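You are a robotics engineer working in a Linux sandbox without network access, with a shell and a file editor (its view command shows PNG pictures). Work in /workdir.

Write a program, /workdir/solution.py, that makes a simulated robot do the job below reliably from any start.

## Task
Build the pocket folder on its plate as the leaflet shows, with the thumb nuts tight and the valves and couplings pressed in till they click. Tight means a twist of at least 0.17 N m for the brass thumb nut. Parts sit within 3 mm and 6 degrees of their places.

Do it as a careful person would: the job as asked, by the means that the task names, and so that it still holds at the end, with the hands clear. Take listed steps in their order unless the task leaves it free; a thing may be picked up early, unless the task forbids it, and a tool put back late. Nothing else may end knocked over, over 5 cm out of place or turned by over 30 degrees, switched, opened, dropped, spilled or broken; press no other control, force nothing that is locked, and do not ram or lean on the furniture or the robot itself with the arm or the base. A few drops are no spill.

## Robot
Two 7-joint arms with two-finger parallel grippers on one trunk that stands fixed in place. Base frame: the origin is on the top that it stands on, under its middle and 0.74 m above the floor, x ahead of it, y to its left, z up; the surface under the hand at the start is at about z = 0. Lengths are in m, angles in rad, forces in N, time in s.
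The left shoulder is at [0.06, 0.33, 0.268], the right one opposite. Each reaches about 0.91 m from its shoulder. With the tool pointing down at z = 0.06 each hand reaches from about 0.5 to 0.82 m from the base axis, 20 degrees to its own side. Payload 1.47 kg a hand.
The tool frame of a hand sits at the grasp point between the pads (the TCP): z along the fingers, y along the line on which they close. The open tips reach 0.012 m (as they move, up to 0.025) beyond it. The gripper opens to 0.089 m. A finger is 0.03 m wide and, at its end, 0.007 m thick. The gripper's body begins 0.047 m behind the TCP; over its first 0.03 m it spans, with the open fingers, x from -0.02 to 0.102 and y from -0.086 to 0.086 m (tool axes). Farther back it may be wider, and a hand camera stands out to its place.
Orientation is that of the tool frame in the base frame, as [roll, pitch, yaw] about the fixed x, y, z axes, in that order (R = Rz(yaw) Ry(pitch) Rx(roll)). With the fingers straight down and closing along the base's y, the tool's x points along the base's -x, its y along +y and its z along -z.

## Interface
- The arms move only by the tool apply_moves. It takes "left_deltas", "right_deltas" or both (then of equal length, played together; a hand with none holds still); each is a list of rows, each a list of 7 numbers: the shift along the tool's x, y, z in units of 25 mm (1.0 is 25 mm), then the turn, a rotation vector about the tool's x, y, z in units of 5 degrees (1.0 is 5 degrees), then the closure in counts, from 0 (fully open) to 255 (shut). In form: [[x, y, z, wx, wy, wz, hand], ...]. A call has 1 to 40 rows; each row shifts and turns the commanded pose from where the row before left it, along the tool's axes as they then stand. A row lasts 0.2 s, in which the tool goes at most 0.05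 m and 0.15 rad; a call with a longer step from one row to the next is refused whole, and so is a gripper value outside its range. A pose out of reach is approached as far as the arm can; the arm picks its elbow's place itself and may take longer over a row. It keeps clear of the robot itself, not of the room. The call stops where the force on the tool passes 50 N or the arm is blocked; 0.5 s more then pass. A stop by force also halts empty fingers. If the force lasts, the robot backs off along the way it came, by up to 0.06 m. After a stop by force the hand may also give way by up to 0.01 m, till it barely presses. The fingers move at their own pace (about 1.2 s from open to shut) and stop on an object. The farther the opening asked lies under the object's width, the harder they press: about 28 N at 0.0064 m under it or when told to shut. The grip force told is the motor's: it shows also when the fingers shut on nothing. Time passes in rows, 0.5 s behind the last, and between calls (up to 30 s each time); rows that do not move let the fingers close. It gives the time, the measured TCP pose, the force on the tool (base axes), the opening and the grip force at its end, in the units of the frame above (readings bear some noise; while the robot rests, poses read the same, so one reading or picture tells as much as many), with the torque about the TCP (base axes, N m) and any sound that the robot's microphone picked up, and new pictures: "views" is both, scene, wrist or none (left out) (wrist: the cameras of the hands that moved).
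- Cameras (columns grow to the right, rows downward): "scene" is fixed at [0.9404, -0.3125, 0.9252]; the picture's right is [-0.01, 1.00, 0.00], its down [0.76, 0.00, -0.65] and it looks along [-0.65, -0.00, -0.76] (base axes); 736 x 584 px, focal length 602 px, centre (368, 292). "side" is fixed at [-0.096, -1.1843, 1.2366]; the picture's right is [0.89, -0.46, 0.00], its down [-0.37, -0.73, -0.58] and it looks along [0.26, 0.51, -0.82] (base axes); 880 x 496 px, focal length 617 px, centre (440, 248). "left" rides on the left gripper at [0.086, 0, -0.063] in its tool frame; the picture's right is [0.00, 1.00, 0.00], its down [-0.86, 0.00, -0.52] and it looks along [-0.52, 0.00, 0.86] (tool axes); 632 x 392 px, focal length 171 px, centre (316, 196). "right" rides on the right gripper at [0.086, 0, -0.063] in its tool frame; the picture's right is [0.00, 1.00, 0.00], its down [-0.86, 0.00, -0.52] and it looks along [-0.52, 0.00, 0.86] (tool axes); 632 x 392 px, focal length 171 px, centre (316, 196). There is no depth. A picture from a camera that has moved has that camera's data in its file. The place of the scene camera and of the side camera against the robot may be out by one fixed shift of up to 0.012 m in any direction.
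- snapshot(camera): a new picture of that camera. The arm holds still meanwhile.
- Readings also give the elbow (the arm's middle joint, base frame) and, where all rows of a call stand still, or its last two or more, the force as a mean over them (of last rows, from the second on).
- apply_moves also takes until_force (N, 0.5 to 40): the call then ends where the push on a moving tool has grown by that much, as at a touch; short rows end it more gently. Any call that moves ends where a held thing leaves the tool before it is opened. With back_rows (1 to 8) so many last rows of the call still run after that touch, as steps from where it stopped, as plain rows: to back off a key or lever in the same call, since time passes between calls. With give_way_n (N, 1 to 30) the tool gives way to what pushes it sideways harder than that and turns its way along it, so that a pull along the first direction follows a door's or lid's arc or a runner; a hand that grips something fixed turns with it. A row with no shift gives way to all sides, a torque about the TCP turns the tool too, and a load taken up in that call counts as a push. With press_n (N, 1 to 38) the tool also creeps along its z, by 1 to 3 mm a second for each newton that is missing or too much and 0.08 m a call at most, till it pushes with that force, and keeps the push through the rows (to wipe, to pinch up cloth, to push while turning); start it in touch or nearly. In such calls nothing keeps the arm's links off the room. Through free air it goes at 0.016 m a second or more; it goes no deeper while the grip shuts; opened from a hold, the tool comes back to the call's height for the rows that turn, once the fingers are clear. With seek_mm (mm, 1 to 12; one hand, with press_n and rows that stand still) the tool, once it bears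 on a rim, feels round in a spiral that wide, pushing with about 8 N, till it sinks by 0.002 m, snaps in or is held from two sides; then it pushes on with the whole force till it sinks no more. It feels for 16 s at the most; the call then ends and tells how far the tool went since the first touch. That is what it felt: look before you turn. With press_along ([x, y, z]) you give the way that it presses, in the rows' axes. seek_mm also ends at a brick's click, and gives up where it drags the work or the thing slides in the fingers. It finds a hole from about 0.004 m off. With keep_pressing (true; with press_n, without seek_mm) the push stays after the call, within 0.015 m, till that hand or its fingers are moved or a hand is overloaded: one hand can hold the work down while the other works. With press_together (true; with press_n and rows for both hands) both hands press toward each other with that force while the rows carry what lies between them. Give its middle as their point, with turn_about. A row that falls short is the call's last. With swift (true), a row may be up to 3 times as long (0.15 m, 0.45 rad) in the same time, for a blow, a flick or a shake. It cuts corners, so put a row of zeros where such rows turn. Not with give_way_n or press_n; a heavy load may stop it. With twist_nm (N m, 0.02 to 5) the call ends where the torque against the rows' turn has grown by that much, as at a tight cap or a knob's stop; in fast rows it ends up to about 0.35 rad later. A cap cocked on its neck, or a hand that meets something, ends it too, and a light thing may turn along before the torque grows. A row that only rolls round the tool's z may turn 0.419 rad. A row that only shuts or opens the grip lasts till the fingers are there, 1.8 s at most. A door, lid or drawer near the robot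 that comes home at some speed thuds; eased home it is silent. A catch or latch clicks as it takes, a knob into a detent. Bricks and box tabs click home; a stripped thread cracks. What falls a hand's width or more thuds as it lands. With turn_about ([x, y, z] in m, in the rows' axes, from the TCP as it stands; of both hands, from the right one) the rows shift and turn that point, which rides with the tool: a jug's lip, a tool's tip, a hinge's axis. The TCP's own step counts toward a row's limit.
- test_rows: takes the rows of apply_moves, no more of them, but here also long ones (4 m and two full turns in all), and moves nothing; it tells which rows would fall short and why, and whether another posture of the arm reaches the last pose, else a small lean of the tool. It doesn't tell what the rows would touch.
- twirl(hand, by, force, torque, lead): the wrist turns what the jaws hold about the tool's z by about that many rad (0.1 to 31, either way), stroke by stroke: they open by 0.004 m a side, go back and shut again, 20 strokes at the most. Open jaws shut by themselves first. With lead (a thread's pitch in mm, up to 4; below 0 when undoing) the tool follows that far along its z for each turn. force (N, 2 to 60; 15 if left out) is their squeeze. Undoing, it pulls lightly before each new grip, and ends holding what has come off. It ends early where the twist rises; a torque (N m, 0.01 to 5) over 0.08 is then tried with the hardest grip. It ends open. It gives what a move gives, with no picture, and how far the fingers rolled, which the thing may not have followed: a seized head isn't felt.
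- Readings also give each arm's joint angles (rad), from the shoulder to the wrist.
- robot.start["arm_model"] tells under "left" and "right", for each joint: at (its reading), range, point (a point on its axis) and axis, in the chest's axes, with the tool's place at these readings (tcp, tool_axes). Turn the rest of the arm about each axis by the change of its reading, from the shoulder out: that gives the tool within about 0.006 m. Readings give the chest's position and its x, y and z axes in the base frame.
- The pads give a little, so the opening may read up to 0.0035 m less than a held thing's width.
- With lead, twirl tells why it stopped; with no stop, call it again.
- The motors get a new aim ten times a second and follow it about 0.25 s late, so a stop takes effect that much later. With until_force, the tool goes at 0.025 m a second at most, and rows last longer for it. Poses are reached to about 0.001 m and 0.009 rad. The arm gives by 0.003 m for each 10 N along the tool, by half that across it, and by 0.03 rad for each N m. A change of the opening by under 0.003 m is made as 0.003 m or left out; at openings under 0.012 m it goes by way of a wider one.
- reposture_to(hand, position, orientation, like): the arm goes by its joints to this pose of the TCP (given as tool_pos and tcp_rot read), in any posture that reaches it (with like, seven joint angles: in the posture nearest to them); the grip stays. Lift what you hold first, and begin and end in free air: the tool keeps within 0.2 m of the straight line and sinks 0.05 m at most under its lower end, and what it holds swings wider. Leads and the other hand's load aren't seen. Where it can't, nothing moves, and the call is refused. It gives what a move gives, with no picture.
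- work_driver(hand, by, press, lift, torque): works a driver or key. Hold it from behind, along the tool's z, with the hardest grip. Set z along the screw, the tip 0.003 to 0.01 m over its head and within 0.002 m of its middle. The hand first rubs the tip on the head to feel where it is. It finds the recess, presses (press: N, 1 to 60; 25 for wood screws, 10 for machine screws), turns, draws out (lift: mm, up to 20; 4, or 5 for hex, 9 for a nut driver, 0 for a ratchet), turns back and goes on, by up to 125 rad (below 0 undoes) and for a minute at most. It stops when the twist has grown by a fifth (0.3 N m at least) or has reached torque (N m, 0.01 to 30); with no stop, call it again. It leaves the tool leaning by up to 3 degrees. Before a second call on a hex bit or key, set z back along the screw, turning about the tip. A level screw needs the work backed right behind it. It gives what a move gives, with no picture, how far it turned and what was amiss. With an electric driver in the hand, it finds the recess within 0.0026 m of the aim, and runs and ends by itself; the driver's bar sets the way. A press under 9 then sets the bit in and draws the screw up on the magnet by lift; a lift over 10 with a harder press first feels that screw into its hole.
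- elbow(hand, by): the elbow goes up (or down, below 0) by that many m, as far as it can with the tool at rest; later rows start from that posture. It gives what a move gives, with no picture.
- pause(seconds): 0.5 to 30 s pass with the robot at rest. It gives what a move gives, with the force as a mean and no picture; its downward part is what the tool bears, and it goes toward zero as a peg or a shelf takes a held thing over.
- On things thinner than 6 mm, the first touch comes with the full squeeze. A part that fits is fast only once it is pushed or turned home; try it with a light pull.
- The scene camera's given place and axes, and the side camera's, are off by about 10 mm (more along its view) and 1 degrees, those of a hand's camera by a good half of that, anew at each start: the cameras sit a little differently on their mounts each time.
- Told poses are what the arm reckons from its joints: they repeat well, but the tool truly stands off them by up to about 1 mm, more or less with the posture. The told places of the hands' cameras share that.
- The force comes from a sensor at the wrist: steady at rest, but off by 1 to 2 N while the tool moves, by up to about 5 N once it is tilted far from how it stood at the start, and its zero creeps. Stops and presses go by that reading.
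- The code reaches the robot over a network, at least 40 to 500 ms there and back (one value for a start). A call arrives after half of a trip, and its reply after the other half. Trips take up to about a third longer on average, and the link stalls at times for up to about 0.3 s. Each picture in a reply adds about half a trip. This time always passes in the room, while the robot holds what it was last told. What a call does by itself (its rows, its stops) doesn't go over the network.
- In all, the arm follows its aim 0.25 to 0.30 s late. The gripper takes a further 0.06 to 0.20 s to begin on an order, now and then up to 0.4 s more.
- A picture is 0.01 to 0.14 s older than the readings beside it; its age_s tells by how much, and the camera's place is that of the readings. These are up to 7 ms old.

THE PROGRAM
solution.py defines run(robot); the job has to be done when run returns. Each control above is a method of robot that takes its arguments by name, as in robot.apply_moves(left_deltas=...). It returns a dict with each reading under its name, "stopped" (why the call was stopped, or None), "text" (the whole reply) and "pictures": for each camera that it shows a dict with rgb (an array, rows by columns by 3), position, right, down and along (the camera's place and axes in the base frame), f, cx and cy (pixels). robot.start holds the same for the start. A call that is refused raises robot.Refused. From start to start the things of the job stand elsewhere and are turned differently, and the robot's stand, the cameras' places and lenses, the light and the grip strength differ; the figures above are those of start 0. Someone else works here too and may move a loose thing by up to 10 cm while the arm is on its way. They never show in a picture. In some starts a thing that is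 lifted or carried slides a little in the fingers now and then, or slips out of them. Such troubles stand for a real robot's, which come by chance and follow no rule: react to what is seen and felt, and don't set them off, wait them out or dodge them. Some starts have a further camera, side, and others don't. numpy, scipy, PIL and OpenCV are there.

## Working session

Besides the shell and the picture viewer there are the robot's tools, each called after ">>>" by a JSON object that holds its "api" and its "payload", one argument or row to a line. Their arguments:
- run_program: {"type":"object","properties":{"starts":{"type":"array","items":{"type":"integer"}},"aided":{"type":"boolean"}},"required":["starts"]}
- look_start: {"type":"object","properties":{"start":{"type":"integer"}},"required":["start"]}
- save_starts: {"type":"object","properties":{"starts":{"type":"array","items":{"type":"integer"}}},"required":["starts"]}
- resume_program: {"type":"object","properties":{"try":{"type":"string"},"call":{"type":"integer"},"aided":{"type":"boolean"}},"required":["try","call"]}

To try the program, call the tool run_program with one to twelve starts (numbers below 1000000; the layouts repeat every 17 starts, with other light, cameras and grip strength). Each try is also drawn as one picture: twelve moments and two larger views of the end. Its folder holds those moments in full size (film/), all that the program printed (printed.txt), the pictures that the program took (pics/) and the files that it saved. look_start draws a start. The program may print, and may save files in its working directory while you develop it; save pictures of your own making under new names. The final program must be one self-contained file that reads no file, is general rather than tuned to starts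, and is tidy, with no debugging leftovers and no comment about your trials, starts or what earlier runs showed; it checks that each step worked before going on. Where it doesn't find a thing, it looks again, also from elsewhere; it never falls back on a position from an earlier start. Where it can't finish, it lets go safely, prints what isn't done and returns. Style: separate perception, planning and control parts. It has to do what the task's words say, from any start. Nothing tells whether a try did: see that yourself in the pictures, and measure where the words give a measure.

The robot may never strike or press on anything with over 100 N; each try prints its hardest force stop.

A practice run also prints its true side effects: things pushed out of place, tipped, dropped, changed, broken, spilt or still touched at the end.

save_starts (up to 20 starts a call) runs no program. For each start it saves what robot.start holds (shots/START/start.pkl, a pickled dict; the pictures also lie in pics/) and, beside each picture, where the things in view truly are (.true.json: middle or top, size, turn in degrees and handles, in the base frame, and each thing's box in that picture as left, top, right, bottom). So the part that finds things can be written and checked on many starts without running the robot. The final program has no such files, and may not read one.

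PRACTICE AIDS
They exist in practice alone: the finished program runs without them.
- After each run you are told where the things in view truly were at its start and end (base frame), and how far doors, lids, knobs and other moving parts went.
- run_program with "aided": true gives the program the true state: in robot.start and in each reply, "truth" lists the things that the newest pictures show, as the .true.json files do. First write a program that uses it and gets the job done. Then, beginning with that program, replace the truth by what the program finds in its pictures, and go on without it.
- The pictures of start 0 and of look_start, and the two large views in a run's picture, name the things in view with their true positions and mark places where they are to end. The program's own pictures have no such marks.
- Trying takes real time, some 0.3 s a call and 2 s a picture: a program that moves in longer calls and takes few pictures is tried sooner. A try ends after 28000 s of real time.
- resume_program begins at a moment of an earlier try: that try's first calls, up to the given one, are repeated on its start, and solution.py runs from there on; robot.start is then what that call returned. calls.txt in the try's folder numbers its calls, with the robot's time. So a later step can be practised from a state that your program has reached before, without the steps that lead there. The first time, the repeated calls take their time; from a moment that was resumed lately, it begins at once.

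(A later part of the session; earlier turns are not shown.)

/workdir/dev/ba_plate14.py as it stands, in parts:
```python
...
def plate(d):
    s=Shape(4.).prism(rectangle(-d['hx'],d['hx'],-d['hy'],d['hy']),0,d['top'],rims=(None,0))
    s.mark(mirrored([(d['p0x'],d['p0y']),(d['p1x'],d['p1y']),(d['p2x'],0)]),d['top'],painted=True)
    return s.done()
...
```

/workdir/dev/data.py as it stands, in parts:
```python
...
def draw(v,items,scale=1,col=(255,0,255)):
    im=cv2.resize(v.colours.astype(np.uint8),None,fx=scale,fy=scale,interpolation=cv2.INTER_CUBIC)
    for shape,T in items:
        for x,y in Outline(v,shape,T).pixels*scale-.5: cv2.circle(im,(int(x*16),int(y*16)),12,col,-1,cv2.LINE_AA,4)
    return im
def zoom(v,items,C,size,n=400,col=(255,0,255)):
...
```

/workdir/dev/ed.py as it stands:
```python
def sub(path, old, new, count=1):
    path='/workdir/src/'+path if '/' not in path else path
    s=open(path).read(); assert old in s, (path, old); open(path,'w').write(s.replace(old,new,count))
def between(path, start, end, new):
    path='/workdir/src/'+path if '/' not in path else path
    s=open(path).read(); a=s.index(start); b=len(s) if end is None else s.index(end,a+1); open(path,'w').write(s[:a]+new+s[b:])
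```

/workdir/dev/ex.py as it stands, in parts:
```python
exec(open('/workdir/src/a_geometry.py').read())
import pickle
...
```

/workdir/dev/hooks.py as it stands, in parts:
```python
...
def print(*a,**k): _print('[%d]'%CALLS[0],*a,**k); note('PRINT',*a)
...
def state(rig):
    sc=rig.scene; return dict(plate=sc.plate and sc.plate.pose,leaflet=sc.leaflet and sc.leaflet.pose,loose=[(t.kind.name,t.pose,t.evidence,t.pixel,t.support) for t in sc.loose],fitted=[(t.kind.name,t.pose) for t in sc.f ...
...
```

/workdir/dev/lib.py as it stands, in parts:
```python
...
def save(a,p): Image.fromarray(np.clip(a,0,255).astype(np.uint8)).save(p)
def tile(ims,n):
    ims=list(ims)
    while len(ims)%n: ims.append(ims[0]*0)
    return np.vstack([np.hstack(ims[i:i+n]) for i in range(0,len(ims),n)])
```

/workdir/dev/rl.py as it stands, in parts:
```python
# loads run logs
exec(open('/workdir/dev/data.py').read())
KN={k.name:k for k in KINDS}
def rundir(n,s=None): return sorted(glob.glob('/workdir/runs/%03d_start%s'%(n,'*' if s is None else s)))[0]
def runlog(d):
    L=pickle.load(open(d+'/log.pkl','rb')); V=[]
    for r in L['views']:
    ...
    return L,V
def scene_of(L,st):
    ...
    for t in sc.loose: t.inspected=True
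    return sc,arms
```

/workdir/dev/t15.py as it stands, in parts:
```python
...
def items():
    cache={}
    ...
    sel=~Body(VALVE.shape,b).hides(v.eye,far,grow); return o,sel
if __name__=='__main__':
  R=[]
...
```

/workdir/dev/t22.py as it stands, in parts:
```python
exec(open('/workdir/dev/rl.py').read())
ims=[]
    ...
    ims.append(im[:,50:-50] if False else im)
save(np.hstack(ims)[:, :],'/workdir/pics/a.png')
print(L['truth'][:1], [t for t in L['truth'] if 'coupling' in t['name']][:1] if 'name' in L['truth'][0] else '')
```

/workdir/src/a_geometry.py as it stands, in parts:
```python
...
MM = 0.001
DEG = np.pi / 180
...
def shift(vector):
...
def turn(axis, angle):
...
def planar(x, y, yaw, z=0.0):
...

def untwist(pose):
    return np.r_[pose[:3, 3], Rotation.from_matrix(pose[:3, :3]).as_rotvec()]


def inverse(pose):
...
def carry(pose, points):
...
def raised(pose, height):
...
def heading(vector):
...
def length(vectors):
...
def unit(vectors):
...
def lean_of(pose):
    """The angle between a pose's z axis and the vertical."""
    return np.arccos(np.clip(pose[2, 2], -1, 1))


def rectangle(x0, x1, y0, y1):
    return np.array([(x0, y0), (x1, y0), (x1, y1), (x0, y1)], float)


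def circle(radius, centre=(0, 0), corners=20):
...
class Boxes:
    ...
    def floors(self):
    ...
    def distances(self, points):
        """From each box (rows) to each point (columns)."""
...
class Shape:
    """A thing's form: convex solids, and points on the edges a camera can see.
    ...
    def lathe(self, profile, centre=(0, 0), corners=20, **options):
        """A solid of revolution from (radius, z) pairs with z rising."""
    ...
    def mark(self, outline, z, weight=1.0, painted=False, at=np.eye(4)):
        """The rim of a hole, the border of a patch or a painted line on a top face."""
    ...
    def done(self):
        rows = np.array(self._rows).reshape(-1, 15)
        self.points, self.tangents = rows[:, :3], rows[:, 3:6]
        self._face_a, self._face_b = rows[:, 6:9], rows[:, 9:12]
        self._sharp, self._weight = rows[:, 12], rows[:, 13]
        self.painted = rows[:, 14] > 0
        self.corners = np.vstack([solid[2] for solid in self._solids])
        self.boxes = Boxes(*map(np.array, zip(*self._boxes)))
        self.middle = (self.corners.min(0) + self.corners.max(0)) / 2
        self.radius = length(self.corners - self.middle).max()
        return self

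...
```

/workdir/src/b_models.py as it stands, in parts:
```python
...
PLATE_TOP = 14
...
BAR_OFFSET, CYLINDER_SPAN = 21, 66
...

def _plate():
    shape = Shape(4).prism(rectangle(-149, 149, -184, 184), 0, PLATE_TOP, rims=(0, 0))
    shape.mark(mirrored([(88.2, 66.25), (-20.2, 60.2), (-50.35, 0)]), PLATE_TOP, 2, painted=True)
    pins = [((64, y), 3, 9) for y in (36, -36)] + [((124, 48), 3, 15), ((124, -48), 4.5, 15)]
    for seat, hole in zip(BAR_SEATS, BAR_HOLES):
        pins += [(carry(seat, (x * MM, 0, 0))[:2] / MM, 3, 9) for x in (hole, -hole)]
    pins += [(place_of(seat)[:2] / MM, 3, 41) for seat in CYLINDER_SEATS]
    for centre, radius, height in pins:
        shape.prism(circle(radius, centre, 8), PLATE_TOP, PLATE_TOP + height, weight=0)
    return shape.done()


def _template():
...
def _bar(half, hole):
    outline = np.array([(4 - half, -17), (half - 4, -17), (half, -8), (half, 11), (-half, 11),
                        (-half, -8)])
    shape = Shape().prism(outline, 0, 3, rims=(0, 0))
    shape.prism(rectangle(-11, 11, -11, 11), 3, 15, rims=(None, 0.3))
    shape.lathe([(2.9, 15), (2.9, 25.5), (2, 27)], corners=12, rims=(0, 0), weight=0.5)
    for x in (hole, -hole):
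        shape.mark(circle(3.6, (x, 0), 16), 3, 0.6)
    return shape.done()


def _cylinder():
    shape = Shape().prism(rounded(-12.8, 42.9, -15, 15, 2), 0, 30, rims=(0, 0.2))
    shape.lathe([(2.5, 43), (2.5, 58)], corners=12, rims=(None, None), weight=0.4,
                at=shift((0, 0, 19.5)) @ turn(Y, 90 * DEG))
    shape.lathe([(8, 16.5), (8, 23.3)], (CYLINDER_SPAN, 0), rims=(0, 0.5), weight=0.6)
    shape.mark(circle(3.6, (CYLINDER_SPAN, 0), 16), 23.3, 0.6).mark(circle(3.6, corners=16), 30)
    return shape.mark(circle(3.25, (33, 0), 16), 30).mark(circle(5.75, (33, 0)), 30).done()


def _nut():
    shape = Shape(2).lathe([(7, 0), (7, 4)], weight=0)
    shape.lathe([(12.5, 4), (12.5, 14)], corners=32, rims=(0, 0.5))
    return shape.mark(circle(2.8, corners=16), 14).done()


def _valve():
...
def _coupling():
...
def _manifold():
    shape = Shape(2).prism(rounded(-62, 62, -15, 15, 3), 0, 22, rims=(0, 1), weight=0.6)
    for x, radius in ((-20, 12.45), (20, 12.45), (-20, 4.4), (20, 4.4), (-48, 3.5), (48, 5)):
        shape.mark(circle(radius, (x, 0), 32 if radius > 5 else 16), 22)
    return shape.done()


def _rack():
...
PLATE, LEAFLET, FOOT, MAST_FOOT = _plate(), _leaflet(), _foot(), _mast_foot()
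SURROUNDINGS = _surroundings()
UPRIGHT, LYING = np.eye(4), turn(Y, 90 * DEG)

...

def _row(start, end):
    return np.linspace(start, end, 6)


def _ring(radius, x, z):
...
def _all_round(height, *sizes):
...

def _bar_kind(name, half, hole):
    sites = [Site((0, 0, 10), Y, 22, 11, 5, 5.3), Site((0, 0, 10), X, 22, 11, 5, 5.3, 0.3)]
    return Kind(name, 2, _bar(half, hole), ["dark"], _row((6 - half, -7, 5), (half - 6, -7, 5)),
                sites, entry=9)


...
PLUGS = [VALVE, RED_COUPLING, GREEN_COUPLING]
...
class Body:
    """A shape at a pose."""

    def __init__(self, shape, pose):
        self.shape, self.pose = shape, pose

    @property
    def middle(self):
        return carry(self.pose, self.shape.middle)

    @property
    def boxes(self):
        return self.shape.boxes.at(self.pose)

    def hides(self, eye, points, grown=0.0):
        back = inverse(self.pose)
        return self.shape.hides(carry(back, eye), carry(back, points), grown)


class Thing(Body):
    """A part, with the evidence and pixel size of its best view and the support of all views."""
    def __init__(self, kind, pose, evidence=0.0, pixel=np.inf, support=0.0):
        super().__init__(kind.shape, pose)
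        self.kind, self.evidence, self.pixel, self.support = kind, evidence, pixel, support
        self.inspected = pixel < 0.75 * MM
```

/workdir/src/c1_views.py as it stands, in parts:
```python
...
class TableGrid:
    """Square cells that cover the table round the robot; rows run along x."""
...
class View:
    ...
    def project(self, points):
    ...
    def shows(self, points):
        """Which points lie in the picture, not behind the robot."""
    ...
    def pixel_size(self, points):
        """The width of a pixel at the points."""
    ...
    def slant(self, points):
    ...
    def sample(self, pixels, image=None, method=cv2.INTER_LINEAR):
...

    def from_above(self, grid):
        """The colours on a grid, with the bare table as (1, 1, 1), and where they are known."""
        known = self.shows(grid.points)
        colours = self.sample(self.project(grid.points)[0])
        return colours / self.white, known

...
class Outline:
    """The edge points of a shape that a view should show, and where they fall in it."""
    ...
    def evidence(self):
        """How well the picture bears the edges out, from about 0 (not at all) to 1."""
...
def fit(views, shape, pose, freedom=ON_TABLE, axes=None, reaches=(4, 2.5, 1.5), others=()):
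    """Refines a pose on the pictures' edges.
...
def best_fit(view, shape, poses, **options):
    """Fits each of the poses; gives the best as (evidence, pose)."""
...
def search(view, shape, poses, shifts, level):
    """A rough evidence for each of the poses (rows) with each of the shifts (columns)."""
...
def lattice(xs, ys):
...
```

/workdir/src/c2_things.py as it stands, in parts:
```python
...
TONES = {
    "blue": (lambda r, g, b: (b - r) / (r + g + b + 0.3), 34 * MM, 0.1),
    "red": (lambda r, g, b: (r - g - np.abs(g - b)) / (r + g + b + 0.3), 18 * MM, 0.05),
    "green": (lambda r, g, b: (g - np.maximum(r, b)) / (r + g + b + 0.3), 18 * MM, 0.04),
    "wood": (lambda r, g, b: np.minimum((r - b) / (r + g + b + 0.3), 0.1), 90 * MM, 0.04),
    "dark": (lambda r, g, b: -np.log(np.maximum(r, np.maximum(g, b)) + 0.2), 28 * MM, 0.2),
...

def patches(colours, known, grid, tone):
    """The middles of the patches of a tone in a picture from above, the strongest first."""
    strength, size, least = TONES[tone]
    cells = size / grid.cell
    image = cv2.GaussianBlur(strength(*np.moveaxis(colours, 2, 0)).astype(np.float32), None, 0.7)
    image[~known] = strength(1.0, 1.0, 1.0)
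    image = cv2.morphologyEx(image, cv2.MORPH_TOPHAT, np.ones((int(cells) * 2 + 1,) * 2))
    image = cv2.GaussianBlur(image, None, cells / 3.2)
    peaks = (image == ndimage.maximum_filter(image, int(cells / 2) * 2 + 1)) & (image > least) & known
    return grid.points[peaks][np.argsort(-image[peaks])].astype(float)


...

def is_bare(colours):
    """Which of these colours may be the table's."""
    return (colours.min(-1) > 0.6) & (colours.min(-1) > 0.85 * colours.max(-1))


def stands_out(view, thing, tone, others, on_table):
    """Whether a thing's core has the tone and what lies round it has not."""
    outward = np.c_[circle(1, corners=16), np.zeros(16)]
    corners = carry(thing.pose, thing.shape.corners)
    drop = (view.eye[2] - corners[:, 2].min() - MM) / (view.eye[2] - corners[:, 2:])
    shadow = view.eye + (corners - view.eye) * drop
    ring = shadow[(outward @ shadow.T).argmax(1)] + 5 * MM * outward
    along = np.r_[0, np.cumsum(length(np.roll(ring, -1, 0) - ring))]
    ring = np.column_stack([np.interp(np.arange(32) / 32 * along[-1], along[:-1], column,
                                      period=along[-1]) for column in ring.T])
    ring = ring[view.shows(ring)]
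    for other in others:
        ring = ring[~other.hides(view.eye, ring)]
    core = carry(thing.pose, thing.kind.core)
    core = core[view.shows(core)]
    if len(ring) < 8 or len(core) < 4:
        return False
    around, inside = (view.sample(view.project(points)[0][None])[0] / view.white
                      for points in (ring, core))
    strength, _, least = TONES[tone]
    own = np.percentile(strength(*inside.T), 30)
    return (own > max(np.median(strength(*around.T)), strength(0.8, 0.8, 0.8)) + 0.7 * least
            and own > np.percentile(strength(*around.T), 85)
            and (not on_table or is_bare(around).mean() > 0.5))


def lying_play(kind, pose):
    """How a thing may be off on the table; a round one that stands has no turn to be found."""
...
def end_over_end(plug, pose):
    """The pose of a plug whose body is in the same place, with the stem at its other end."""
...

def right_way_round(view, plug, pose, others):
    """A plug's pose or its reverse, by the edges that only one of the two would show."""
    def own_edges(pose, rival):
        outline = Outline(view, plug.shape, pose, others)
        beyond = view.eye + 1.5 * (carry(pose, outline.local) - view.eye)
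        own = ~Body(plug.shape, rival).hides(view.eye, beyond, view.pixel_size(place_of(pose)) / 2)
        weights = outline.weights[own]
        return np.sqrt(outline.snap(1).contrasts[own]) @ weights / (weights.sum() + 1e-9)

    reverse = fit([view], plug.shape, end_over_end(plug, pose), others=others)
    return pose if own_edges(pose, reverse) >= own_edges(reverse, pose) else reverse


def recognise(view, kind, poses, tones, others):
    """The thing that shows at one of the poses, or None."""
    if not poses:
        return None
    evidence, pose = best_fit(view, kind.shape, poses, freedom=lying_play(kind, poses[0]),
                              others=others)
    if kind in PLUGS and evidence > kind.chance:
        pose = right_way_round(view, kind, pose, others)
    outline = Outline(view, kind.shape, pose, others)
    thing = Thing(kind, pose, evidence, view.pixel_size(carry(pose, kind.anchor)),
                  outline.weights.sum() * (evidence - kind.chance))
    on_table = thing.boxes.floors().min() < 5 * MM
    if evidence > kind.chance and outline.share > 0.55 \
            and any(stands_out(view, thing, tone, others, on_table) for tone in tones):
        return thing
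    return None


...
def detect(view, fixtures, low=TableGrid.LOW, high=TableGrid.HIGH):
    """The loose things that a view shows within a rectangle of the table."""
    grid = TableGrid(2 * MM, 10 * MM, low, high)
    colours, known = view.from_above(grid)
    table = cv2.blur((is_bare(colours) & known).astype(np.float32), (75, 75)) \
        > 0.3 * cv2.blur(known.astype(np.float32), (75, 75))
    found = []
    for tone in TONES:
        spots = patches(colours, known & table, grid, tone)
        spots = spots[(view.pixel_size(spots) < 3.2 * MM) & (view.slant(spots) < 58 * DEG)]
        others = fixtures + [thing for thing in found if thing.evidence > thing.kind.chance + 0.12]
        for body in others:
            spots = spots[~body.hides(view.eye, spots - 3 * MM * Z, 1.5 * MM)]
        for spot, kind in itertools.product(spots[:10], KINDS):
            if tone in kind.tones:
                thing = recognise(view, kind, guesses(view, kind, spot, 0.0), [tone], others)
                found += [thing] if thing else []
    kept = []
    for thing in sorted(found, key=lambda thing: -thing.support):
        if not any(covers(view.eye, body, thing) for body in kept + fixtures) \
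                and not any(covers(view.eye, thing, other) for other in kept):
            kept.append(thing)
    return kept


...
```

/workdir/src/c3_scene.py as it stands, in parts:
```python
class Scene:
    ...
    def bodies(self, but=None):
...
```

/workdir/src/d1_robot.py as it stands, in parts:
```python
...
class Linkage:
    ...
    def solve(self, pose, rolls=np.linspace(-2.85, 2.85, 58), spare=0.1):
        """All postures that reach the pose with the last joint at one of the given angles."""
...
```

```bash
cd /workdir; grep -h "^DROP" runs/030_*/log.txt | sed -E 's/\[[^]]*\] //; s/DROP //; s/ +/ /g' | awk '{k=$1; if($2=="bar"||$2=="nut"||$2=="coupling") k=$1$2; sub(/^.*(still|move|plate) /,substr($0,match($0,/still|move|plate/),1)" "); a[k]=a[k]" | "$0} END{for(k in a) print k": "a[k]}' | sed -E 's/0\.0/.0/g; s/0\./\./g; s/, /,/g'; cat > dev/t23.py <<'E'
exec(open('/workdir/dev/rl.py').read())
def drops():
    for d in sorted(glob.glob('/workdir/runs/030_*')):
        L,V=runlog(d)
        for i,D in enumerate(L['drops']):
            if D['at'] is not None and D['views'][1]-D['views'][0]>1: yield d[-2:]+'.%d'%i,L,D,V[D['views'][0]:D['views'][1]]
if __name__=='__main__':
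    ims=[]
    for n,L,D,V in drops():
        k=KN[D['kind']]; im=zoom(V[1],[],D['at'],max(0.06,2.4*k.shape.radius),150); cv2.putText(im,n,(2,12),0,0.4,(255,0,0),1); ims.append((KINDS.index(k),n,im))
    save(tile([i[2] for i in sorted(ims,key=lambda i:i[:2])],12),'/workdir/pics/a.png')
E
python dev/t23.py
```

```text
redcoupling:  | p [-.014 .134 .01 ] None | s [ .248 -.22 .01 ] None | m [-.058 .106 .01 ] None | s [ .004 -.014 .01 ] None | p [.1 .002 .01 ] None | m [-.204 .092 .01 ] None
template:  | p [.025 .013 .013] (0,[.0,.025]) | p [ .003 -.008 .013] (0,[.0,.025])
longbar:  | m [.03 .054 .014] (0,[.0,.027]) | s [ .028 -.021 .008] (117,[-.01,.027]) | p [-.06 .033 .028] (0,[.014,.041]) | m [-.067 .071 .014] (0,[.0,.027]) | m [-.023 .067 .014] (0,[.0,.027]) | m [.005 .047 .014] (90,[.0,.028]) | p [-.009 .002 .032] (22,[.014,.05]) | p [-.067 .023 .032] (25,[.014,.05])
thumbnut:  | m None None | m [.064 .062 .012] (90,[-.005,.028]) | m [ .065 -.096 .007] (0,[.0,.014]) | p [-.07 -.208 .007] (0,[.0,.014]) | p [-.106 -.201 .007] (0,[.0,.014]) | p None None | p [ .096 -.189 .007] (0,[.0,.014]) | p [ .069 -.031 .026] (90,[.009,.042]) | p [.099 .177 .026] (90,[.009,.042]) | s [-.059 .004 .007] (180,[.0,.014])
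cylinder:  | m [ .032 -.041 .015] (0,[.0,.03]) | m [-.006 .034 .015] (180,[.0,.03]) | m [-.042 -.027 .015] (0,[.0,.03]) | m [ .033 -.011 .015] (90,[.0,.03]) | s [ .005 -.011 .015] (0,[.0,.03]) | p [-.011 -.081 .029] (180,[.014,.044]) | m [-.051 -.048 .015] (90,[.0,.03]) | p [-.098 .056 .029] (90,[.014,.044]) | p [-.054 -.099 .029] (0,[.014,.044]) | p [-.131 -.115 .029] (0,[.014,.044]) | s [-.005 -.016 .015] (0,[.0,.03]) | s [-.03 .003 .015] (0,[.0,.03]) | s [-.001 -.014 .015] (0,[.0,.03])
valve:  | p [-.035 .137 .021] (90,[.012,.03]) | p [-.151 .169 .007] (90,[.0,.014]) | m [-.002 -.064 .007] (90,[.0,.014]) | s [ .055 -.032 .007] (90,[-.001,.015]) | m None None | s [.128 .041 .007] (90,[-.002,.016]) | p [.02 .028 .021] (90,[.013,.029])
manifold:  | s [ . -. .011] (0,[.0,.022]) | m [.081 .019 .011] (180,[.0,.022]) | m [-.006 .002 .011] (0,[.0,.022]) | m [-.007 .064 .011] (0,[.0,.022]) | m [-.04 .002 .013] (179,[.0,.025]) | m [.001 .074 .111] (33,[.067,.154]) | s [ . -. .011] (0,[.0,.022]) | m [.014 .055 .013] (7,[.0,.026])
greencoupling:  | s [-.188 .054 .01 ] None | s [-.002 .002 .01 ] None | s [.078 .028 .01 ] None | m [-.138 -.116 .01 ] None | m [-.144 -.114 .01 ] None
shortbar:  | p [-.042 -.037 .028] (0,[.014,.041]) | p [ .01 -.018 .028] (0,[.014,.041]) | m [-.013 .034 .014] (0,[.0,.027]) | p [ .053 -.002 .034] (5,[.018,.05]) | s [-.013 -.03 .014] (0,[.0,.027]) | p [-.142 .354 .014] (0,[.0,.027]) | m [-.039 .048 .014] (0,[.0,.027]) | s [-.001 -.003 .014] (0,[.0,.027]) | p [-.268 -.06 .014] (0,[.0,.027]) | s [-.025 -.011 .014] (0,[.0,.027]) | s [-. .001 .014] (0,[.0,.027]) | s [-.034 -.052 .014] (90,[.0,.028]) | p [-.044 -.011 .028] (0,[.014,.041])
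```

View /workdir/pics/a.png

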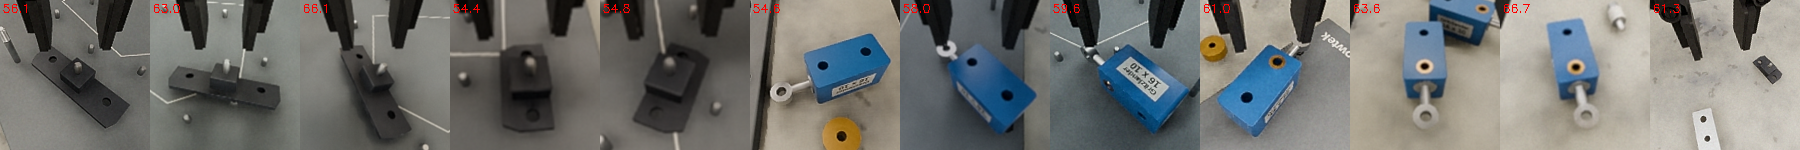

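```bash
cd /workdir; sed -i 's/ and D\[.views.\]\[1\]-D\[.views.\]\[0\]>1:/ and D["views"][1]>D["views"][0]:/; s/zoom(V\[1\]/zoom(V[0]/; s/,150)/,130)/; s/,12),.\/work/,14),'"'"'\/work/' dev/t23.py; python dev/t23.py
```

```text
(no output)
```

View /workdir/pics/a.png

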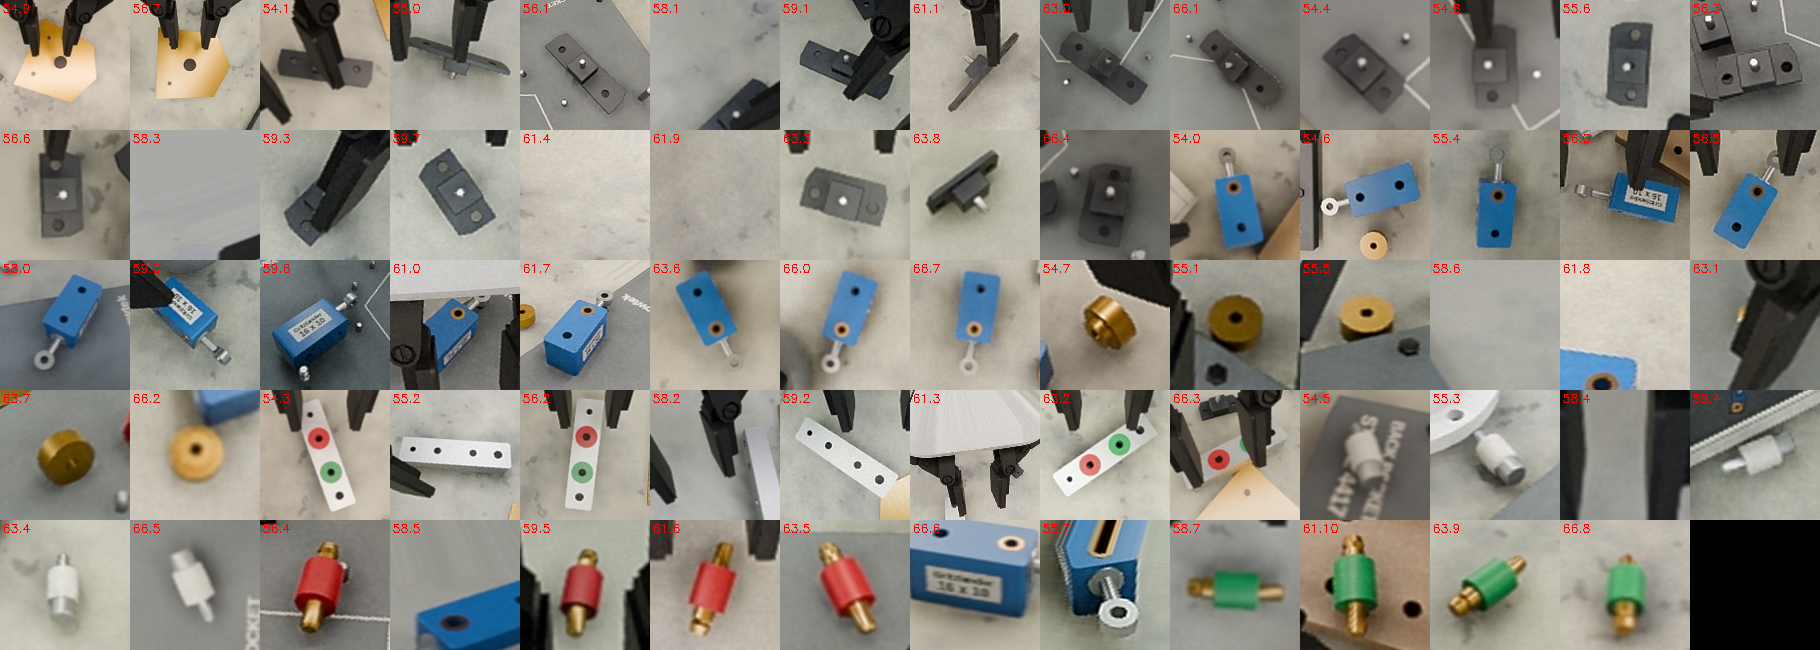

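```bash
cd /workdir; cat > dev/t24.py <<'E'
exec(open('/workdir/dev/rl.py').read())
ims=[]
for run,s in ((30,63),(30,66),(29,53),(29,36)):
    L,V=runlog(rundir(run,s)); best={}
    for v in V:
        for n,T,ev,px,sup in v.state['loose']:
            if n=='cylinder' and px<1.1*MM and sup>30:
                for sg in (1,-1):
                    C=carry(T,(0.015,sg*0.015,0.015)); q=unit(v.eye-C)@T[:3,1]*sg/v.pixel_size(C)
                    if v.shows(carry(T,CYLINDER.shape.corners)).all() and Outline(v,CYLINDER.shape,T).evidence()>0.55 and q>best.get(sg,(0,))[0]: best[sg]=(q,v,T)
    for sg,(q,v,T) in sorted(best.items()):
        T=fit([v],CYLINDER.shape,T); g=np.arange(-15,45,0.15)*MM; h=np.arange(32,-2,-0.15)*MM
        im=np.clip(v.sample(v.project(carry(T,g[None,:,None]*X+h[:,None,None]*Z+sg*0.015*Y))[0],method=cv2.INTER_CUBIC),0,255).astype(np.uint8).copy()
        for x in range(-10,45,5): im[::6,int((x+15)/.15)]=(255,0,0) if x else (255,255,0)
        for z in range(0,31,5): im[int((32-z)/.15),::6]=(255,0,0)
        cv2.putText(im,str(sg),(2,12),0,0.4,(255,255,0),1); ims.append(im)
save(tile(ims,4),'/workdir/pics/a.png')
E
OMP_NUM_THREADS=1 python dev/t24.py
```

```text
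(no output)
```

View /workdir/pics/a.png

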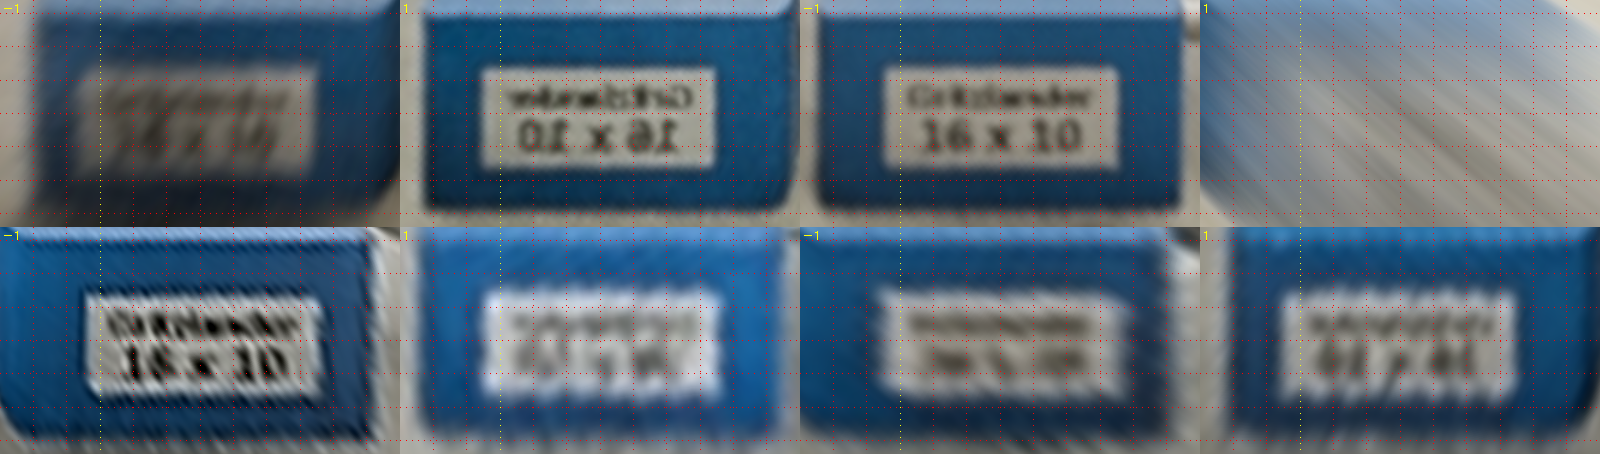

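```bash
cd /workdir; python - <<'E'
exec(open('dev/ed.py').read())
sub('a_geometry.py','''        self.corners = np.vstack([solid[2] for solid in self._solids])
''','''        self.hulls = [solid[2] for solid in self._solids]
        self.corners = np.vstack(self.hulls)
''')
sub('a_geometry.py','''def rectangle(x0''','''def angle_between(a, b):
    return np.arccos(np.clip(np.dot(a, b), -1, 1))


def rectangle(x0''')
sub('a_geometry.py','return np.arccos(np.clip(pose[2, 2], -1, 1))','return angle_between(pose[:3, 2], Z)')
sub('a_geometry.py','''def untwist(pose):''','''def turn_onto(a, b):
    """The shortest turn that brings one direction onto another."""
    axis = np.cross(a, b)
    return turn(unit(axis) if length(axis) > 1e-9 else Y, angle_between(a, b))


def untwist(pose):''')
sub('b_models.py','''def _plate():''','''UNDERSIDE = turn(X, np.pi)


def _plate():''')
sub('b_models.py','''        shape.mark(circle(3.6, (x, 0), 16), 3, 0.6)
''','''        shape.mark(circle(3.6, (x, 0), 16), 3, 0.6).mark(circle(3.6, (x, 0), 16), 0, at=UNDERSIDE)
''')
sub('b_models.py','''    shape.mark(circle(3.6, (CYLINDER_SPAN, 0), 16), 23.3, 0.6).mark(circle(3.6, corners=16), 30)
    return shape.mark(circle(3.25, (33, 0), 16), 30).mark(circle(5.75, (33, 0)), 30).done()
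''','''    shape.mark(circle(3.6, (CYLINDER_SPAN, 0), 16), 23.3, 0.6)
    shape.mark(circle(3.6, (CYLINDER_SPAN, 0), 16), -16.5, 0.6, at=UNDERSIDE)
    for hole in (circle(3.6, corners=16), circle(3.25, (33, 0), 16)):
        shape.mark(hole, 30).mark(hole, 0, at=UNDERSIDE)
    for side in (1, -1):
        shape.mark(rectangle(-2.5, 32.5, 7 * side, 22 * side), 15, 0.6, at=turn(X, side * 90 * DEG))
    return shape.mark(circle(5.75, (33, 0)), 30).done()
''')
sub('b_models.py','''    shape = Shape(2).lathe([(7, 0), (7, 4)], weight=0)
''','''    shape = Shape(2).lathe([(7, 0), (7, 4)], rims=(0.5, 0.5))
''')
sub('b_models.py','''    return shape.mark(circle(2.8, corners=16), 14).done()''','''    hole = circle(2.8, corners=16)
    return shape.mark(hole, 14).mark(hole, 0, at=UNDERSIDE).done()''')
sub('b_models.py','''    for x, radius in ((-20, 12.45), (20, 12.45), (-20, 4.4), (20, 4.4), (-48, 3.5), (48, 5)):
        shape.mark(circle(radius, (x, 0), 32 if radius > 5 else 16), 22)
    return shape.done()''','''    for x, radius in ((-20, 4.4), (20, 4.4), (-48, 3.5), (48, 5)):
        hole = circle(radius, (x, 0), 16)
        shape.mark(hole, 22).mark(hole, 0, at=UNDERSIDE)
    return shape.mark(circle(12.45, (-20, 0), 32), 22).mark(circle(12.45, (20, 0), 32), 22).done()''')
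between('b_models.py','UPRIGHT, LYING','def _row','''

# Where the pads take a thing that lies as usual, in mm: the point between them, the axis along
# which they close, the width there, how far the hold reaches to either side, and how deep below
# the point the tips should go and may go.
Site = namedtuple("Site", "point axis width reach depth deepest cost", defaults=[0])

# Where the pads can take a thing however it lies, in mm: the axis along which they close, the
# width there, and two corners of the patch midway between the two faces that they meet.
Handle = namedtuple("Handle", "axis width low high")


class Kind:
    """What the things of one kind share.

    tones: the colours that give it away; they show at the core points (mm).
    entry: how far above its seat it first meets a pin or a hole (mm).
    down: its direction that points down as it usually lies on the table.
    ends: other such directions, on which it can be stood on the way to being turned over.
    chance: the evidence that clutter may give for it.
    """

    def __init__(self, name, count, shape, tones, core, sites=(), handles=(), entry=0, down=-Z,
                 ends=(), is_round=False, chance=0.5):
        self.name, self.count, self.shape, self.tones = name, count, shape, tones
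        self.core, self.sites, self.handles = np.array(core) * MM, sites, handles
        self.entry, self.down, self.ends = entry * MM, down, ends
        self.is_round, self.chance = is_round, chance
        self.anchor = self.core.mean(0)
        self.faces = [-Z, X, Z] if is_round else [-Z, X, Z, -X, Y, -Y]

    def resting(self, down):
        """The pose in which it touches the table with a direction down and its anchor at the origin."""
        pose = turn_onto(down, -Z)
        x, y, _ = carry(pose, self.anchor)
        return shift((-x, -y, -carry(pose, self.shape.corners)[:, 2].min())) @ pose

    def slants(self):
        """The directions that may point down when it leans on something."""
        if self.is_round:
            return [turn(Y, -angle)[:3, :3] @ -Z for angle in np.arange(0, 181, 22.5) * DEG]
        steps = itertools.product((0, 0.45, -0.45, 1, -1), repeat=3)
        return [unit(step) for step in steps if np.abs(step).max() == 1 and np.abs(step).min() < 1
                and np.abs(step).sum() < 2.1]


''')
between('b_models.py','def _bar_kind','PLUGS =','''def _diameters(width, bottom, top):
    return [Handle((x, y, 0), width, (0, 0, bottom), (0, 0, top)) for x, y in circle(1, corners=12)[:6]]


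def _bar_kind(name, half, hole):
    sites = [Site((0, 0, 10), Y, 22, 11, 5, 5.3), Site((0, 0, 10), X, 22, 11, 5, 5.3, 0.3)]
    handles = [Handle(X, 22, (0, -11, 3), (0, 11, 15)), Handle(Y, 22, (-11, 0, 3), (11, 0, 15)),
               Handle(Y, 28, (4 - half, -3, 0), (half - 4, -3, 3))]
    return Kind(name, 2, _bar(half, hole), ["dark"], _row((6 - half, -7, 5), (half - 6, -7, 5)),
                sites, handles, entry=9)


class PlugKind(Kind):
    """A part that lies on its side and is pushed into its hole stem first.

    On the shoulder of its body stands a narrower neck.  Sizes are given in mm.
    """

    def __init__(self, name, count, shape, tone, radius, shoulder, neck):
        least, most = shape.corners[:, 2].min() / MM, shape.corners[:, 2].max() / MM
        sites = [Site((0, 0, shoulder / 2), Y, 2 * radius, shoulder / 2, radius - 1.5, radius - 1.5),
                 Site((0, 0, (least + most) / 2), Z, most - least, 2, 5, 5, 3)]
        core = _row((-0.57 * radius, 0, 0.25 * shoulder), (-0.57 * radius, 0, 0.75 * shoulder))
        super().__init__(name, count, shape, [tone], core, sites, _diameters(2 * radius, 0, shoulder),
                         -least, X, is_round=True, chance=0.3)
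        self.shoulder, self.neck = shoulder * MM, neck * MM


RACK = Kind("rack", 1, _rack(), ["wood"], _row((-60, 0, 16), (60, 0, 16)))
TEMPLATE = Kind("template", 1, _template(), ["dark"], _ring(5, 0, 19),
                _all_round(17, 22, 2, 8, 12), _diameters(22, 10, 23), entry=9)
LONG_BAR, SHORT_BAR = _bar_kind("long bar", 48, 32), _bar_kind("short bar", 28, 20)
CYLINDER = Kind("cylinder", 4, _cylinder(), ["blue"], _row((-7, 0, 22), (37, 0, 22)),
                [Site((17, 0, 20), Y, 30, 22, 9, 15)],
                [Handle(Y, 30, (-11, 0, 0), (41, 0, 30)), Handle(Z, 30, (-12, -14, 15), (42, 14, 15))],
                entry=41, ends=[-X])
NUT = Kind("thumb nut", 4, _nut(), ["brass", "light"], _ring(8, 0, 12),
           _all_round(9, 23.5, 2, 5.5, 7), _diameters(23.5, 4, 14) + [Handle(Z, 14, (-5, -5, 7), (5, 5, 7))],
           entry=11, ends=[X], is_round=True)
VALVE = PlugKind("valve", 4, _valve(), "light", 7, 15.7, 10.8)
MANIFOLD = Kind("manifold", 1, _manifold(), ["red"], _ring(8.5, -20, 22),
                [Site((0, 0, 13), Y, 30, 25, 7, 9)],
                [Handle(Y, 30, (-59, 0, 0), (59, 0, 22)), Handle(Z, 22, (-61, -14, 11), (61, 14, 11))],
                entry=15, ends=[X, -X])
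RED_COUPLING, GREEN_COUPLING = (PlugKind(f"{tone} coupling", 1, _coupling(), tone, 8.7, 19.8, 9.4)
                                for tone in ("red", "green"))
''')
sub('b_models.py','''    def hides(self, eye, points, grown=0.0):''','''    @property
    def floor(self):
        return carry(self.pose, self.shape.corners)[:, 2].min()

    def hides(self, eye, points, grown=0.0):''')
sub('b_models.py','''        self.inspected = pixel < 0.75 * MM
''','''        self.inspected, self.doubted = pixel < 0.75 * MM, False

    @property
    def down(self):
        return -self.pose[2, :3]

    @property
    def lean(self):
        """How far it is turned out of the way in which it usually lies."""
        return angle_between(self.down, self.kind.down)

    @property
    def lies_as_usual(self):
        return self.lean < 3 * DEG and self.floor < 3 * MM
''')
sub('c1_views.py','''    def from_above(self, grid):''','''    def covered(self, hulls, points):
        """Which points lie in the picture where one of these convex sets of corners shows."""
        mask = np.zeros(self.size[::-1], np.uint8)
        for hull in hulls:
            pixels, depths = self.project(hull)
            if depths.min() > 0.01:
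                cv2.fillConvexPoly(mask, cv2.convexHull(np.round(pixels - 0.5).astype(np.int32)), 1)
        mask = cv2.dilate(mask, np.ones((3, 3)))
        return self.sample(self.project(points)[0], mask, cv2.INTER_NEAREST) > 0

    def from_above(self, grid):''')
between('c2_things.py','def patches','def is_bare','''def patches(colours, known, grid, tone, explained=False):
    """The middles of the patches of a tone in a picture from above, the strongest first."""
    strength, size, least = TONES[tone]
    cells = size / grid.cell
    image = cv2.GaussianBlur(strength(*np.moveaxis(colours, 2, 0)).astype(np.float32), None, 0.7)
    image[~known] = strength(1.0, 1.0, 1.0)
    image = cv2.morphologyEx(image, cv2.MORPH_TOPHAT, np.ones((int(cells) * 2 + 1,) * 2))
    image = cv2.GaussianBlur(image * (known > explained), None, cells / 3.2)
    peaks = (image == ndimage.maximum_filter(image, int(cells / 2) * 2 + 1)) & (image > least) & known
    return grid.points[peaks][np.argsort(-image[peaks])].astype(float)


def search_steps(view, kind, spot, reach):
    """The coarseness at which to search for a thing at a spot, and the shifts to be tried."""
    pixel = view.pixel_size(spot)
    level = int(np.clip(np.log2(kind.shape.radius / pixel / 12), 0, 2))
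    step = pixel * 2 ** level
    count = np.ceil(reach / step)
    return lattice(*[np.arange(-count, count + 1) * step] * 2), level


def yaws_of(kind, down, step=7.5 * DEG):
    return [0.0] if kind.is_round and abs(down[2]) > 0.99 else np.arange(0, 2 * np.pi, step)


def guesses(view, kind, spot, downs, floor=0.0, slack=7 * MM):
    """The likeliest poses of a thing whose anchor shows at a spot, with one of its directions down."""
    steps = search_steps(view, kind, spot, max(slack, 0.65 * length(kind.core - kind.anchor).max()))
    found = []
    for down in downs:
        rest = kind.resting(down)
        height = floor + carry(rest, kind.anchor)[2]
        x, y, _ = spot + (view.eye - spot) * (height - spot[2]) / (view.eye[2] - spot[2])
        poses = [planar(x, y, yaw, floor) @ rest for yaw in yaws_of(kind, down)]
        scores = search(view, kind.shape, poses, *steps)
        best = scores.max(1)
        tops = (best == ndimage.maximum_filter1d(best, 7, mode="wrap"))
        found += [(best[i], shift(steps[0][scores[i].argmax()]) @ poses[i]) for i in np.flatnonzero(tops)]
    found.sort(key=lambda pair: -pair[0])
    return [pose for score, pose in found[:3] if score > max(0.27, 0.75 * found[0][0])]


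''')
sub('c2_things.py','guesses(view, kind, spot, 0.0)','guesses(view, kind, spot, [kind.down])')
sub('c2_things.py','''    on_table = thing.boxes.floors().min() < 5 * MM
    if evidence > kind.chance and outline.share > 0.55 \\
            and any(stands_out(view, thing, tone, others, on_table) for tone in tones):''','''    if evidence > kind.chance and outline.share > 0.55 \\
            and any(stands_out(view, thing, tone, others) for tone in tones):''')
sub('c2_things.py','others, on_table):','others):')
sub('c2_things.py','''            and own > np.percentile(strength(*around.T), 85)
            and (not on_table or is_bare(around).mean() > 0.5))''','''            and own > np.percentile(strength(*around.T), 85) and is_bare(around).mean() > 0.5)''')
E
cat > src/c2b_strays.py <<'E'


ANYHOW = np.array([10 * MM, 10 * MM, 6 * MM, 12 * DEG, 12 * DEG, 20 * DEG])


def floor_at(plate, point):
    """The height of the plate or the table under a point."""
    return PLATE_TOP * MM * plate.hides(point + Z, point[None] * (1, 1, 0))[0]


def stray_spots(view, kind, plate, others):
    """Where a view shows something that has a kind's tone or size and is none of the others."""
    grid = TableGrid(2 * MM, 20 * MM)
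    colours, known = view.from_above(grid)
    hulls = [carry(body.pose, hull) for body in others for hull in body.shape.hulls[body is plate:]]
    explained = view.covered(hulls, grid.points)
    ground = view.covered([carry(plate.pose, PLATE.hulls[0])], grid.points) | is_bare(colours)
    known &= cv2.blur((ground & known).astype(np.float32), (75, 75)) \
        > 0.3 * cv2.blur(known.astype(np.float32), (75, 75))
    spots = [patches(colours, known, grid, tone, explained) for tone in kind.tones]
    if kind is MANIFOLD:
        spots.append(outline_spots(view, kind, grid.points[::2, ::2][(known > explained)[::2, ::2]]))
    spots = np.vstack([each[(view.pixel_size(each) < 2.2 * MM) & (view.slant(each) < 56 * DEG)][:6]
                       for each in spots])
    return spots


def outline_spots(view, kind, points, count=4):
    """The points round which the edges of a long box show best; its colour tells nothing."""
    points = points[(view.pixel_size(points) < 2.2 * MM) & (view.slant(points) < 56 * DEG)].astype(float)
    poses = [planar(0, 0, yaw, -0.015) @ turn(X, 90 * DEG) @ shift((0, 15 * MM, -11 * MM))
             for yaw in np.arange(0, 180, 6) * DEG]
    scores = np.full(len(points), -1.0)
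    cells = np.round(points[:, :2] / 0.12) @ (1, 100)
    for cell in np.unique(cells):
        middle = points[cells == cell].mean(0)
        scores[cells == cell] = search(view, kind.shape, shift(middle) @ poses,
                                       points[cells == cell] - middle, 2).max(0)
    spots = []
    while len(spots) < count and scores.max(initial=0) > 0.27:
        spots.append(points[scores.argmax()])
        scores[length(points - spots[-1]) < kind.shape.radius] = -1
    return np.reshape(spots, (-1, 3))


def strays(view, kind, plate, others):
    """Rough guesses, the best first, at things of a kind that may lie anyhow and anywhere."""
    found = []
    for spot in stray_spots(view, kind, plate, others):
        poses = guesses(view, kind, spot, kind.faces, floor_at(plate, spot), 0.45 * kind.shape.radius)
        if poses:
            evidence, pose = best_fit(view, kind.shape, poses, freedom=ANYHOW, others=others)
            if evidence > 0.8 * kind.chance and Outline(view, kind.shape, pose, others).share > 0.3:
                found.append(Thing(kind, pose, evidence))
    return sorted(found, key=lambda thing: -thing.evidence)


def joint_evidence(views, shape, pose, others):
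    outlines = [Outline(view, shape, pose, others) for view in views]
    return np.average([outline.evidence() for outline in outlines],
                      weights=[outline.share + 1e-6 for outline in outlines])


def meeting_point(eyes, points):
    """The point nearest to the lines from the eyes through the points, or else near the points."""
    across = [np.eye(3) - 0.99 * np.outer(ray, ray) for ray in unit(np.subtract(points, eyes))]
    return np.linalg.solve(sum(across), sum(a @ point for a, point in zip(across, points)))


def free_guesses(views, kind, spot, count=24):
    """The likeliest poses of a thing near a spot that is turned in any way."""
    centred = shift(-kind.shape.middle)
    turnings = np.array([turn(Z, yaw) @ turn_onto(down, -Z) for down in kind.slants()
                         for yaw in yaws_of(kind, down, 10 * DEG)])
    scores, places = 0, []
    for view in views:
        shifts, level = search_steps(view, kind, spot, 8 * MM + 0.25 * kind.shape.radius)
        found = search(view, kind.shape, shift(spot) @ turnings @ centred, shifts, level)
        scores = scores + found.max(1)
        places.append(spot + shifts[found.argmax(1)])
    for _ in range(count):
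        best = scores.argmax()
        yield shift(meeting_point([view.eye for view in views], [each[best] for each in places])) \
            @ turnings[best] @ centred
        scores[(turnings * turnings[best]).sum((1, 2)) > 2 + 2 * np.cos(16 * DEG)] = -np.inf


def settled(thing, plate):
    """A thing's pose if it lay flat on its lowest face, and on the plate or the table."""
    face = max(thing.kind.faces, key=lambda face: face @ thing.down)
    pose = shift(thing.middle) @ turn_onto(thing.pose[:3, :3] @ face, -Z) @ shift(-thing.middle) @ thing.pose
    return raised(pose, floor_at(plate, thing.middle) - Body(thing.shape, pose).floor)


def unspun(kind, pose):
    """The same pose of a round thing, spun about its axis till its x points down."""
    return pose @ turn(Z, heading(-pose[2, :2])) if kind.is_round else pose


def examine(views, kind, spot, plate, others):
    """The thing of a kind that views from several sides bear out best near a spot, in any pose."""
    def refined(pose, freedom=ANYHOW, reaches=(4, 2.5, 1.5), some=others):
        pose = fit(views, kind.shape, pose, freedom, reaches=reaches, others=some)
        return Thing(kind, unspun(kind, pose), joint_evidence(views, kind.shape, pose, some))

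    def best(things, count):
        return sorted(things, key=lambda thing: -thing.evidence)[:count]

    others = [body for body in others if body.boxes.distances(spot[None]).min() < 0.08 + kind.shape.radius]
    rough = best((refined(pose, reaches=(6, 3), some=()) for pose in free_guesses(views, kind, spot)), 5)
    poses = [thing.pose for thing in rough]
    centre = shift(kind.shape.middle)
    poses += [poses[0] @ centre @ turn(axis, np.pi) @ inverse(centre) for axis in (X, Y, Z)]
    thing = best((refined(pose, some=others) for pose in poses), 1)[0]
    if kind in PLUGS:
        thing = best([thing, refined(end_over_end(kind, thing.pose), some=others)], 1)[0]
    flat = settled(thing, plate)
    flat = refined(flat, lying_play(kind, flat), some=others)
    return flat if flat.evidence > thing.evidence - 0.05 else thing
E
sed -i 's/^    spots = np.vstack(\[each/    return np.vstack([each/; /^    return spots$/d; s/^                       for each in spots/                      for each in spots/' src/c2b_strays.py
cat > dev/t25.py <<'E'
exec(open('/workdir/dev/t23.py').read().split("if __name__")[0])
part=int(sys.argv[1]); out=[]
for j,(n,L,D,V) in enumerate(drops()):
    if j%2!=part: continue
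    k=KN[D['kind']]; v=V[0]; sc,_=scene_of(L,v.state); sc.loose=[t for t in sc.loose if t.support>6]
    if not v.shows(D['at']) or D['at'][2]>0.06: continue
    t=time.time(); S=strays(v,k,sc.plate,sc.bodies()); hit=[i for i,s in enumerate(S) if length(s.middle[:2]-D['at'][:2])<0.025]
    print(n,k.name[:5],' '.join(('*' if i in hit else '')+'%.2f'%s.evidence for i,s in enumerate(S)),'%.0fs'%(time.time()-t),end=' | ',flush=True)
E
export OMP_NUM_THREADS=1; (python dev/t25.py 0 > /tmp/o0 2>&1 & python dev/t25.py 1 > /tmp/o1 2>&1; wait); cat /tmp/o0 /tmp/o1 | tr '|' '\n' | sed 's/^ //' | sort -k2,2 -k1,1 | tr '\n' '|'
```

```text
54.0 cylin *0.83 1s |54.6 cylin *0.85 1s |55.4 cylin *0.76 1s |56.0 cylin *0.73 *0.73 0.70 2s |56.5 cylin *0.86 0.75 1s |58.0 cylin *0.85 1s |59.0 cylin 0.74 1s |59.6 cylin *0.66 1s |61.0 cylin *0.83 1s |61.7 cylin 0.82 *0.81 1s |63.6 cylin *0.79 1s |66.0 cylin *0.83 1s |66.7 cylin *0.83 1s |55.7 green *0.33 0s |58.7 green *0.38 0s |61.10 green 0.37 0s |63.9 green *0.42 0.27 0s |66.8 green *0.51 0.35 0s |55.0 long  *0.66 *0.63 3s |56.1 long  *0.61 1s |58.1 long  0.47 0s |61.1 long  0.77 *0.71 *0.65 2s |63.0 long  *0.70 0.50 2s |66.1 long  *0.53 0.42 2s |54.3 manif 0.75 0.70 0.68 2s |55.2 manif *0.95 0.64 0.64 2s |56.2 manif 0.58 0.56 2s |59.2 manif *0.79 0.72 0.66 0.61 2s |63.2 manif *0.70 0.58 *0.57 0.41 2s |66.3 manif 0.61 3s |56.4 red c *0.56 0s |58.5 red c 0.48 0.42 0s |59.5 red c *0.60 0s |61.6 red c *0.49 0s |63.5 red c *0.39 0s |66.6 red c 0.32 0s |54.4 short *0.70 0.63 0.48 0.48 0.44 2s |54.8 short *0.69 2s |55.6 short *0.83 0.80 0.55 2s |56.3 short *0.66 0.47 2s |56.6 short *0.86 1s |59.7 short *0.78 0.52 2s |61.4 short 0.73 0.44 1s |61.9 short 0.70 0.66 0.43 0.41 1s |63.3 short *0.85 0.57 0.40 1s |63.8 short *0.71 0.68 0.44 1s |66.4 short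 *0.67 0.46 1s |54.9 templ *0.89 3s |56.7 templ *0.93 0.57 2s |54.7 thumb 0.61 *0.52 0.48 0.42 1s |55.1 thumb *0.84 0.45 0.44 0s |55.5 thumb *0.80 *0.80 0.54 0s |58.6 thumb 0.47 0.43 0.43 1s |61.8 thumb 0.86 0.86 0.53 0.48 0.47 0.41 1s |63.7 thumb *0.65 0.56 0.55 0.46 1s |66.2 thumb *0.78 0.60 0.55 0.51 0.50 0.41 1s |54.5 valve *0.51 0.32 0.31 0.24 1s |55.3 valve *0.54 0.40 0.38 0.29 0s |58.4 valve 0.65 0.62 0.56 0.34 0.28 1s |59.4 valve *0.61 0.37 0.24 0s |63.4 valve 0.50 0.31 0.30 0.27 0s |66.5 valve *0.69 0.36 0s |
```

```bash
cd /workdir; cat > dev/t26.py <<'E'
exec(open('/workdir/dev/t23.py').read().split("if __name__")[0])
ims=[]
for j,(n,L,D,V) in enumerate(drops()):
    if n not in sys.argv[1:]: continue
    k=KN[D['kind']]; v=V[0]; sc,_=scene_of(L,v.state); sc.loose=[t for t in sc.loose if t.support>6]
    S=strays(v,k,sc.plate,sc.bodies()); im=draw(v,[(s.shape,s.pose) for s in S]).copy()
    for p in stray_spots(v,k,sc.plate,sc.bodies()): cv2.circle(im,tuple(int(x) for x in v.project(p)[0]),4,(255,255,0),1)
    for t in sc.loose: cv2.putText(im,t.kind.name[0],tuple(int(x) for x in v.project(t.middle)[0]),0,0.5,(0,255,255),1)
    ims.append(im)
save(tile(ims,3),'/workdir/pics/a.png')
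E
OMP_NUM_THREADS=1 python dev/t26.py 54.3 56.2 55.2 63.4 59.0 66.3
```

```text
(no output)
```

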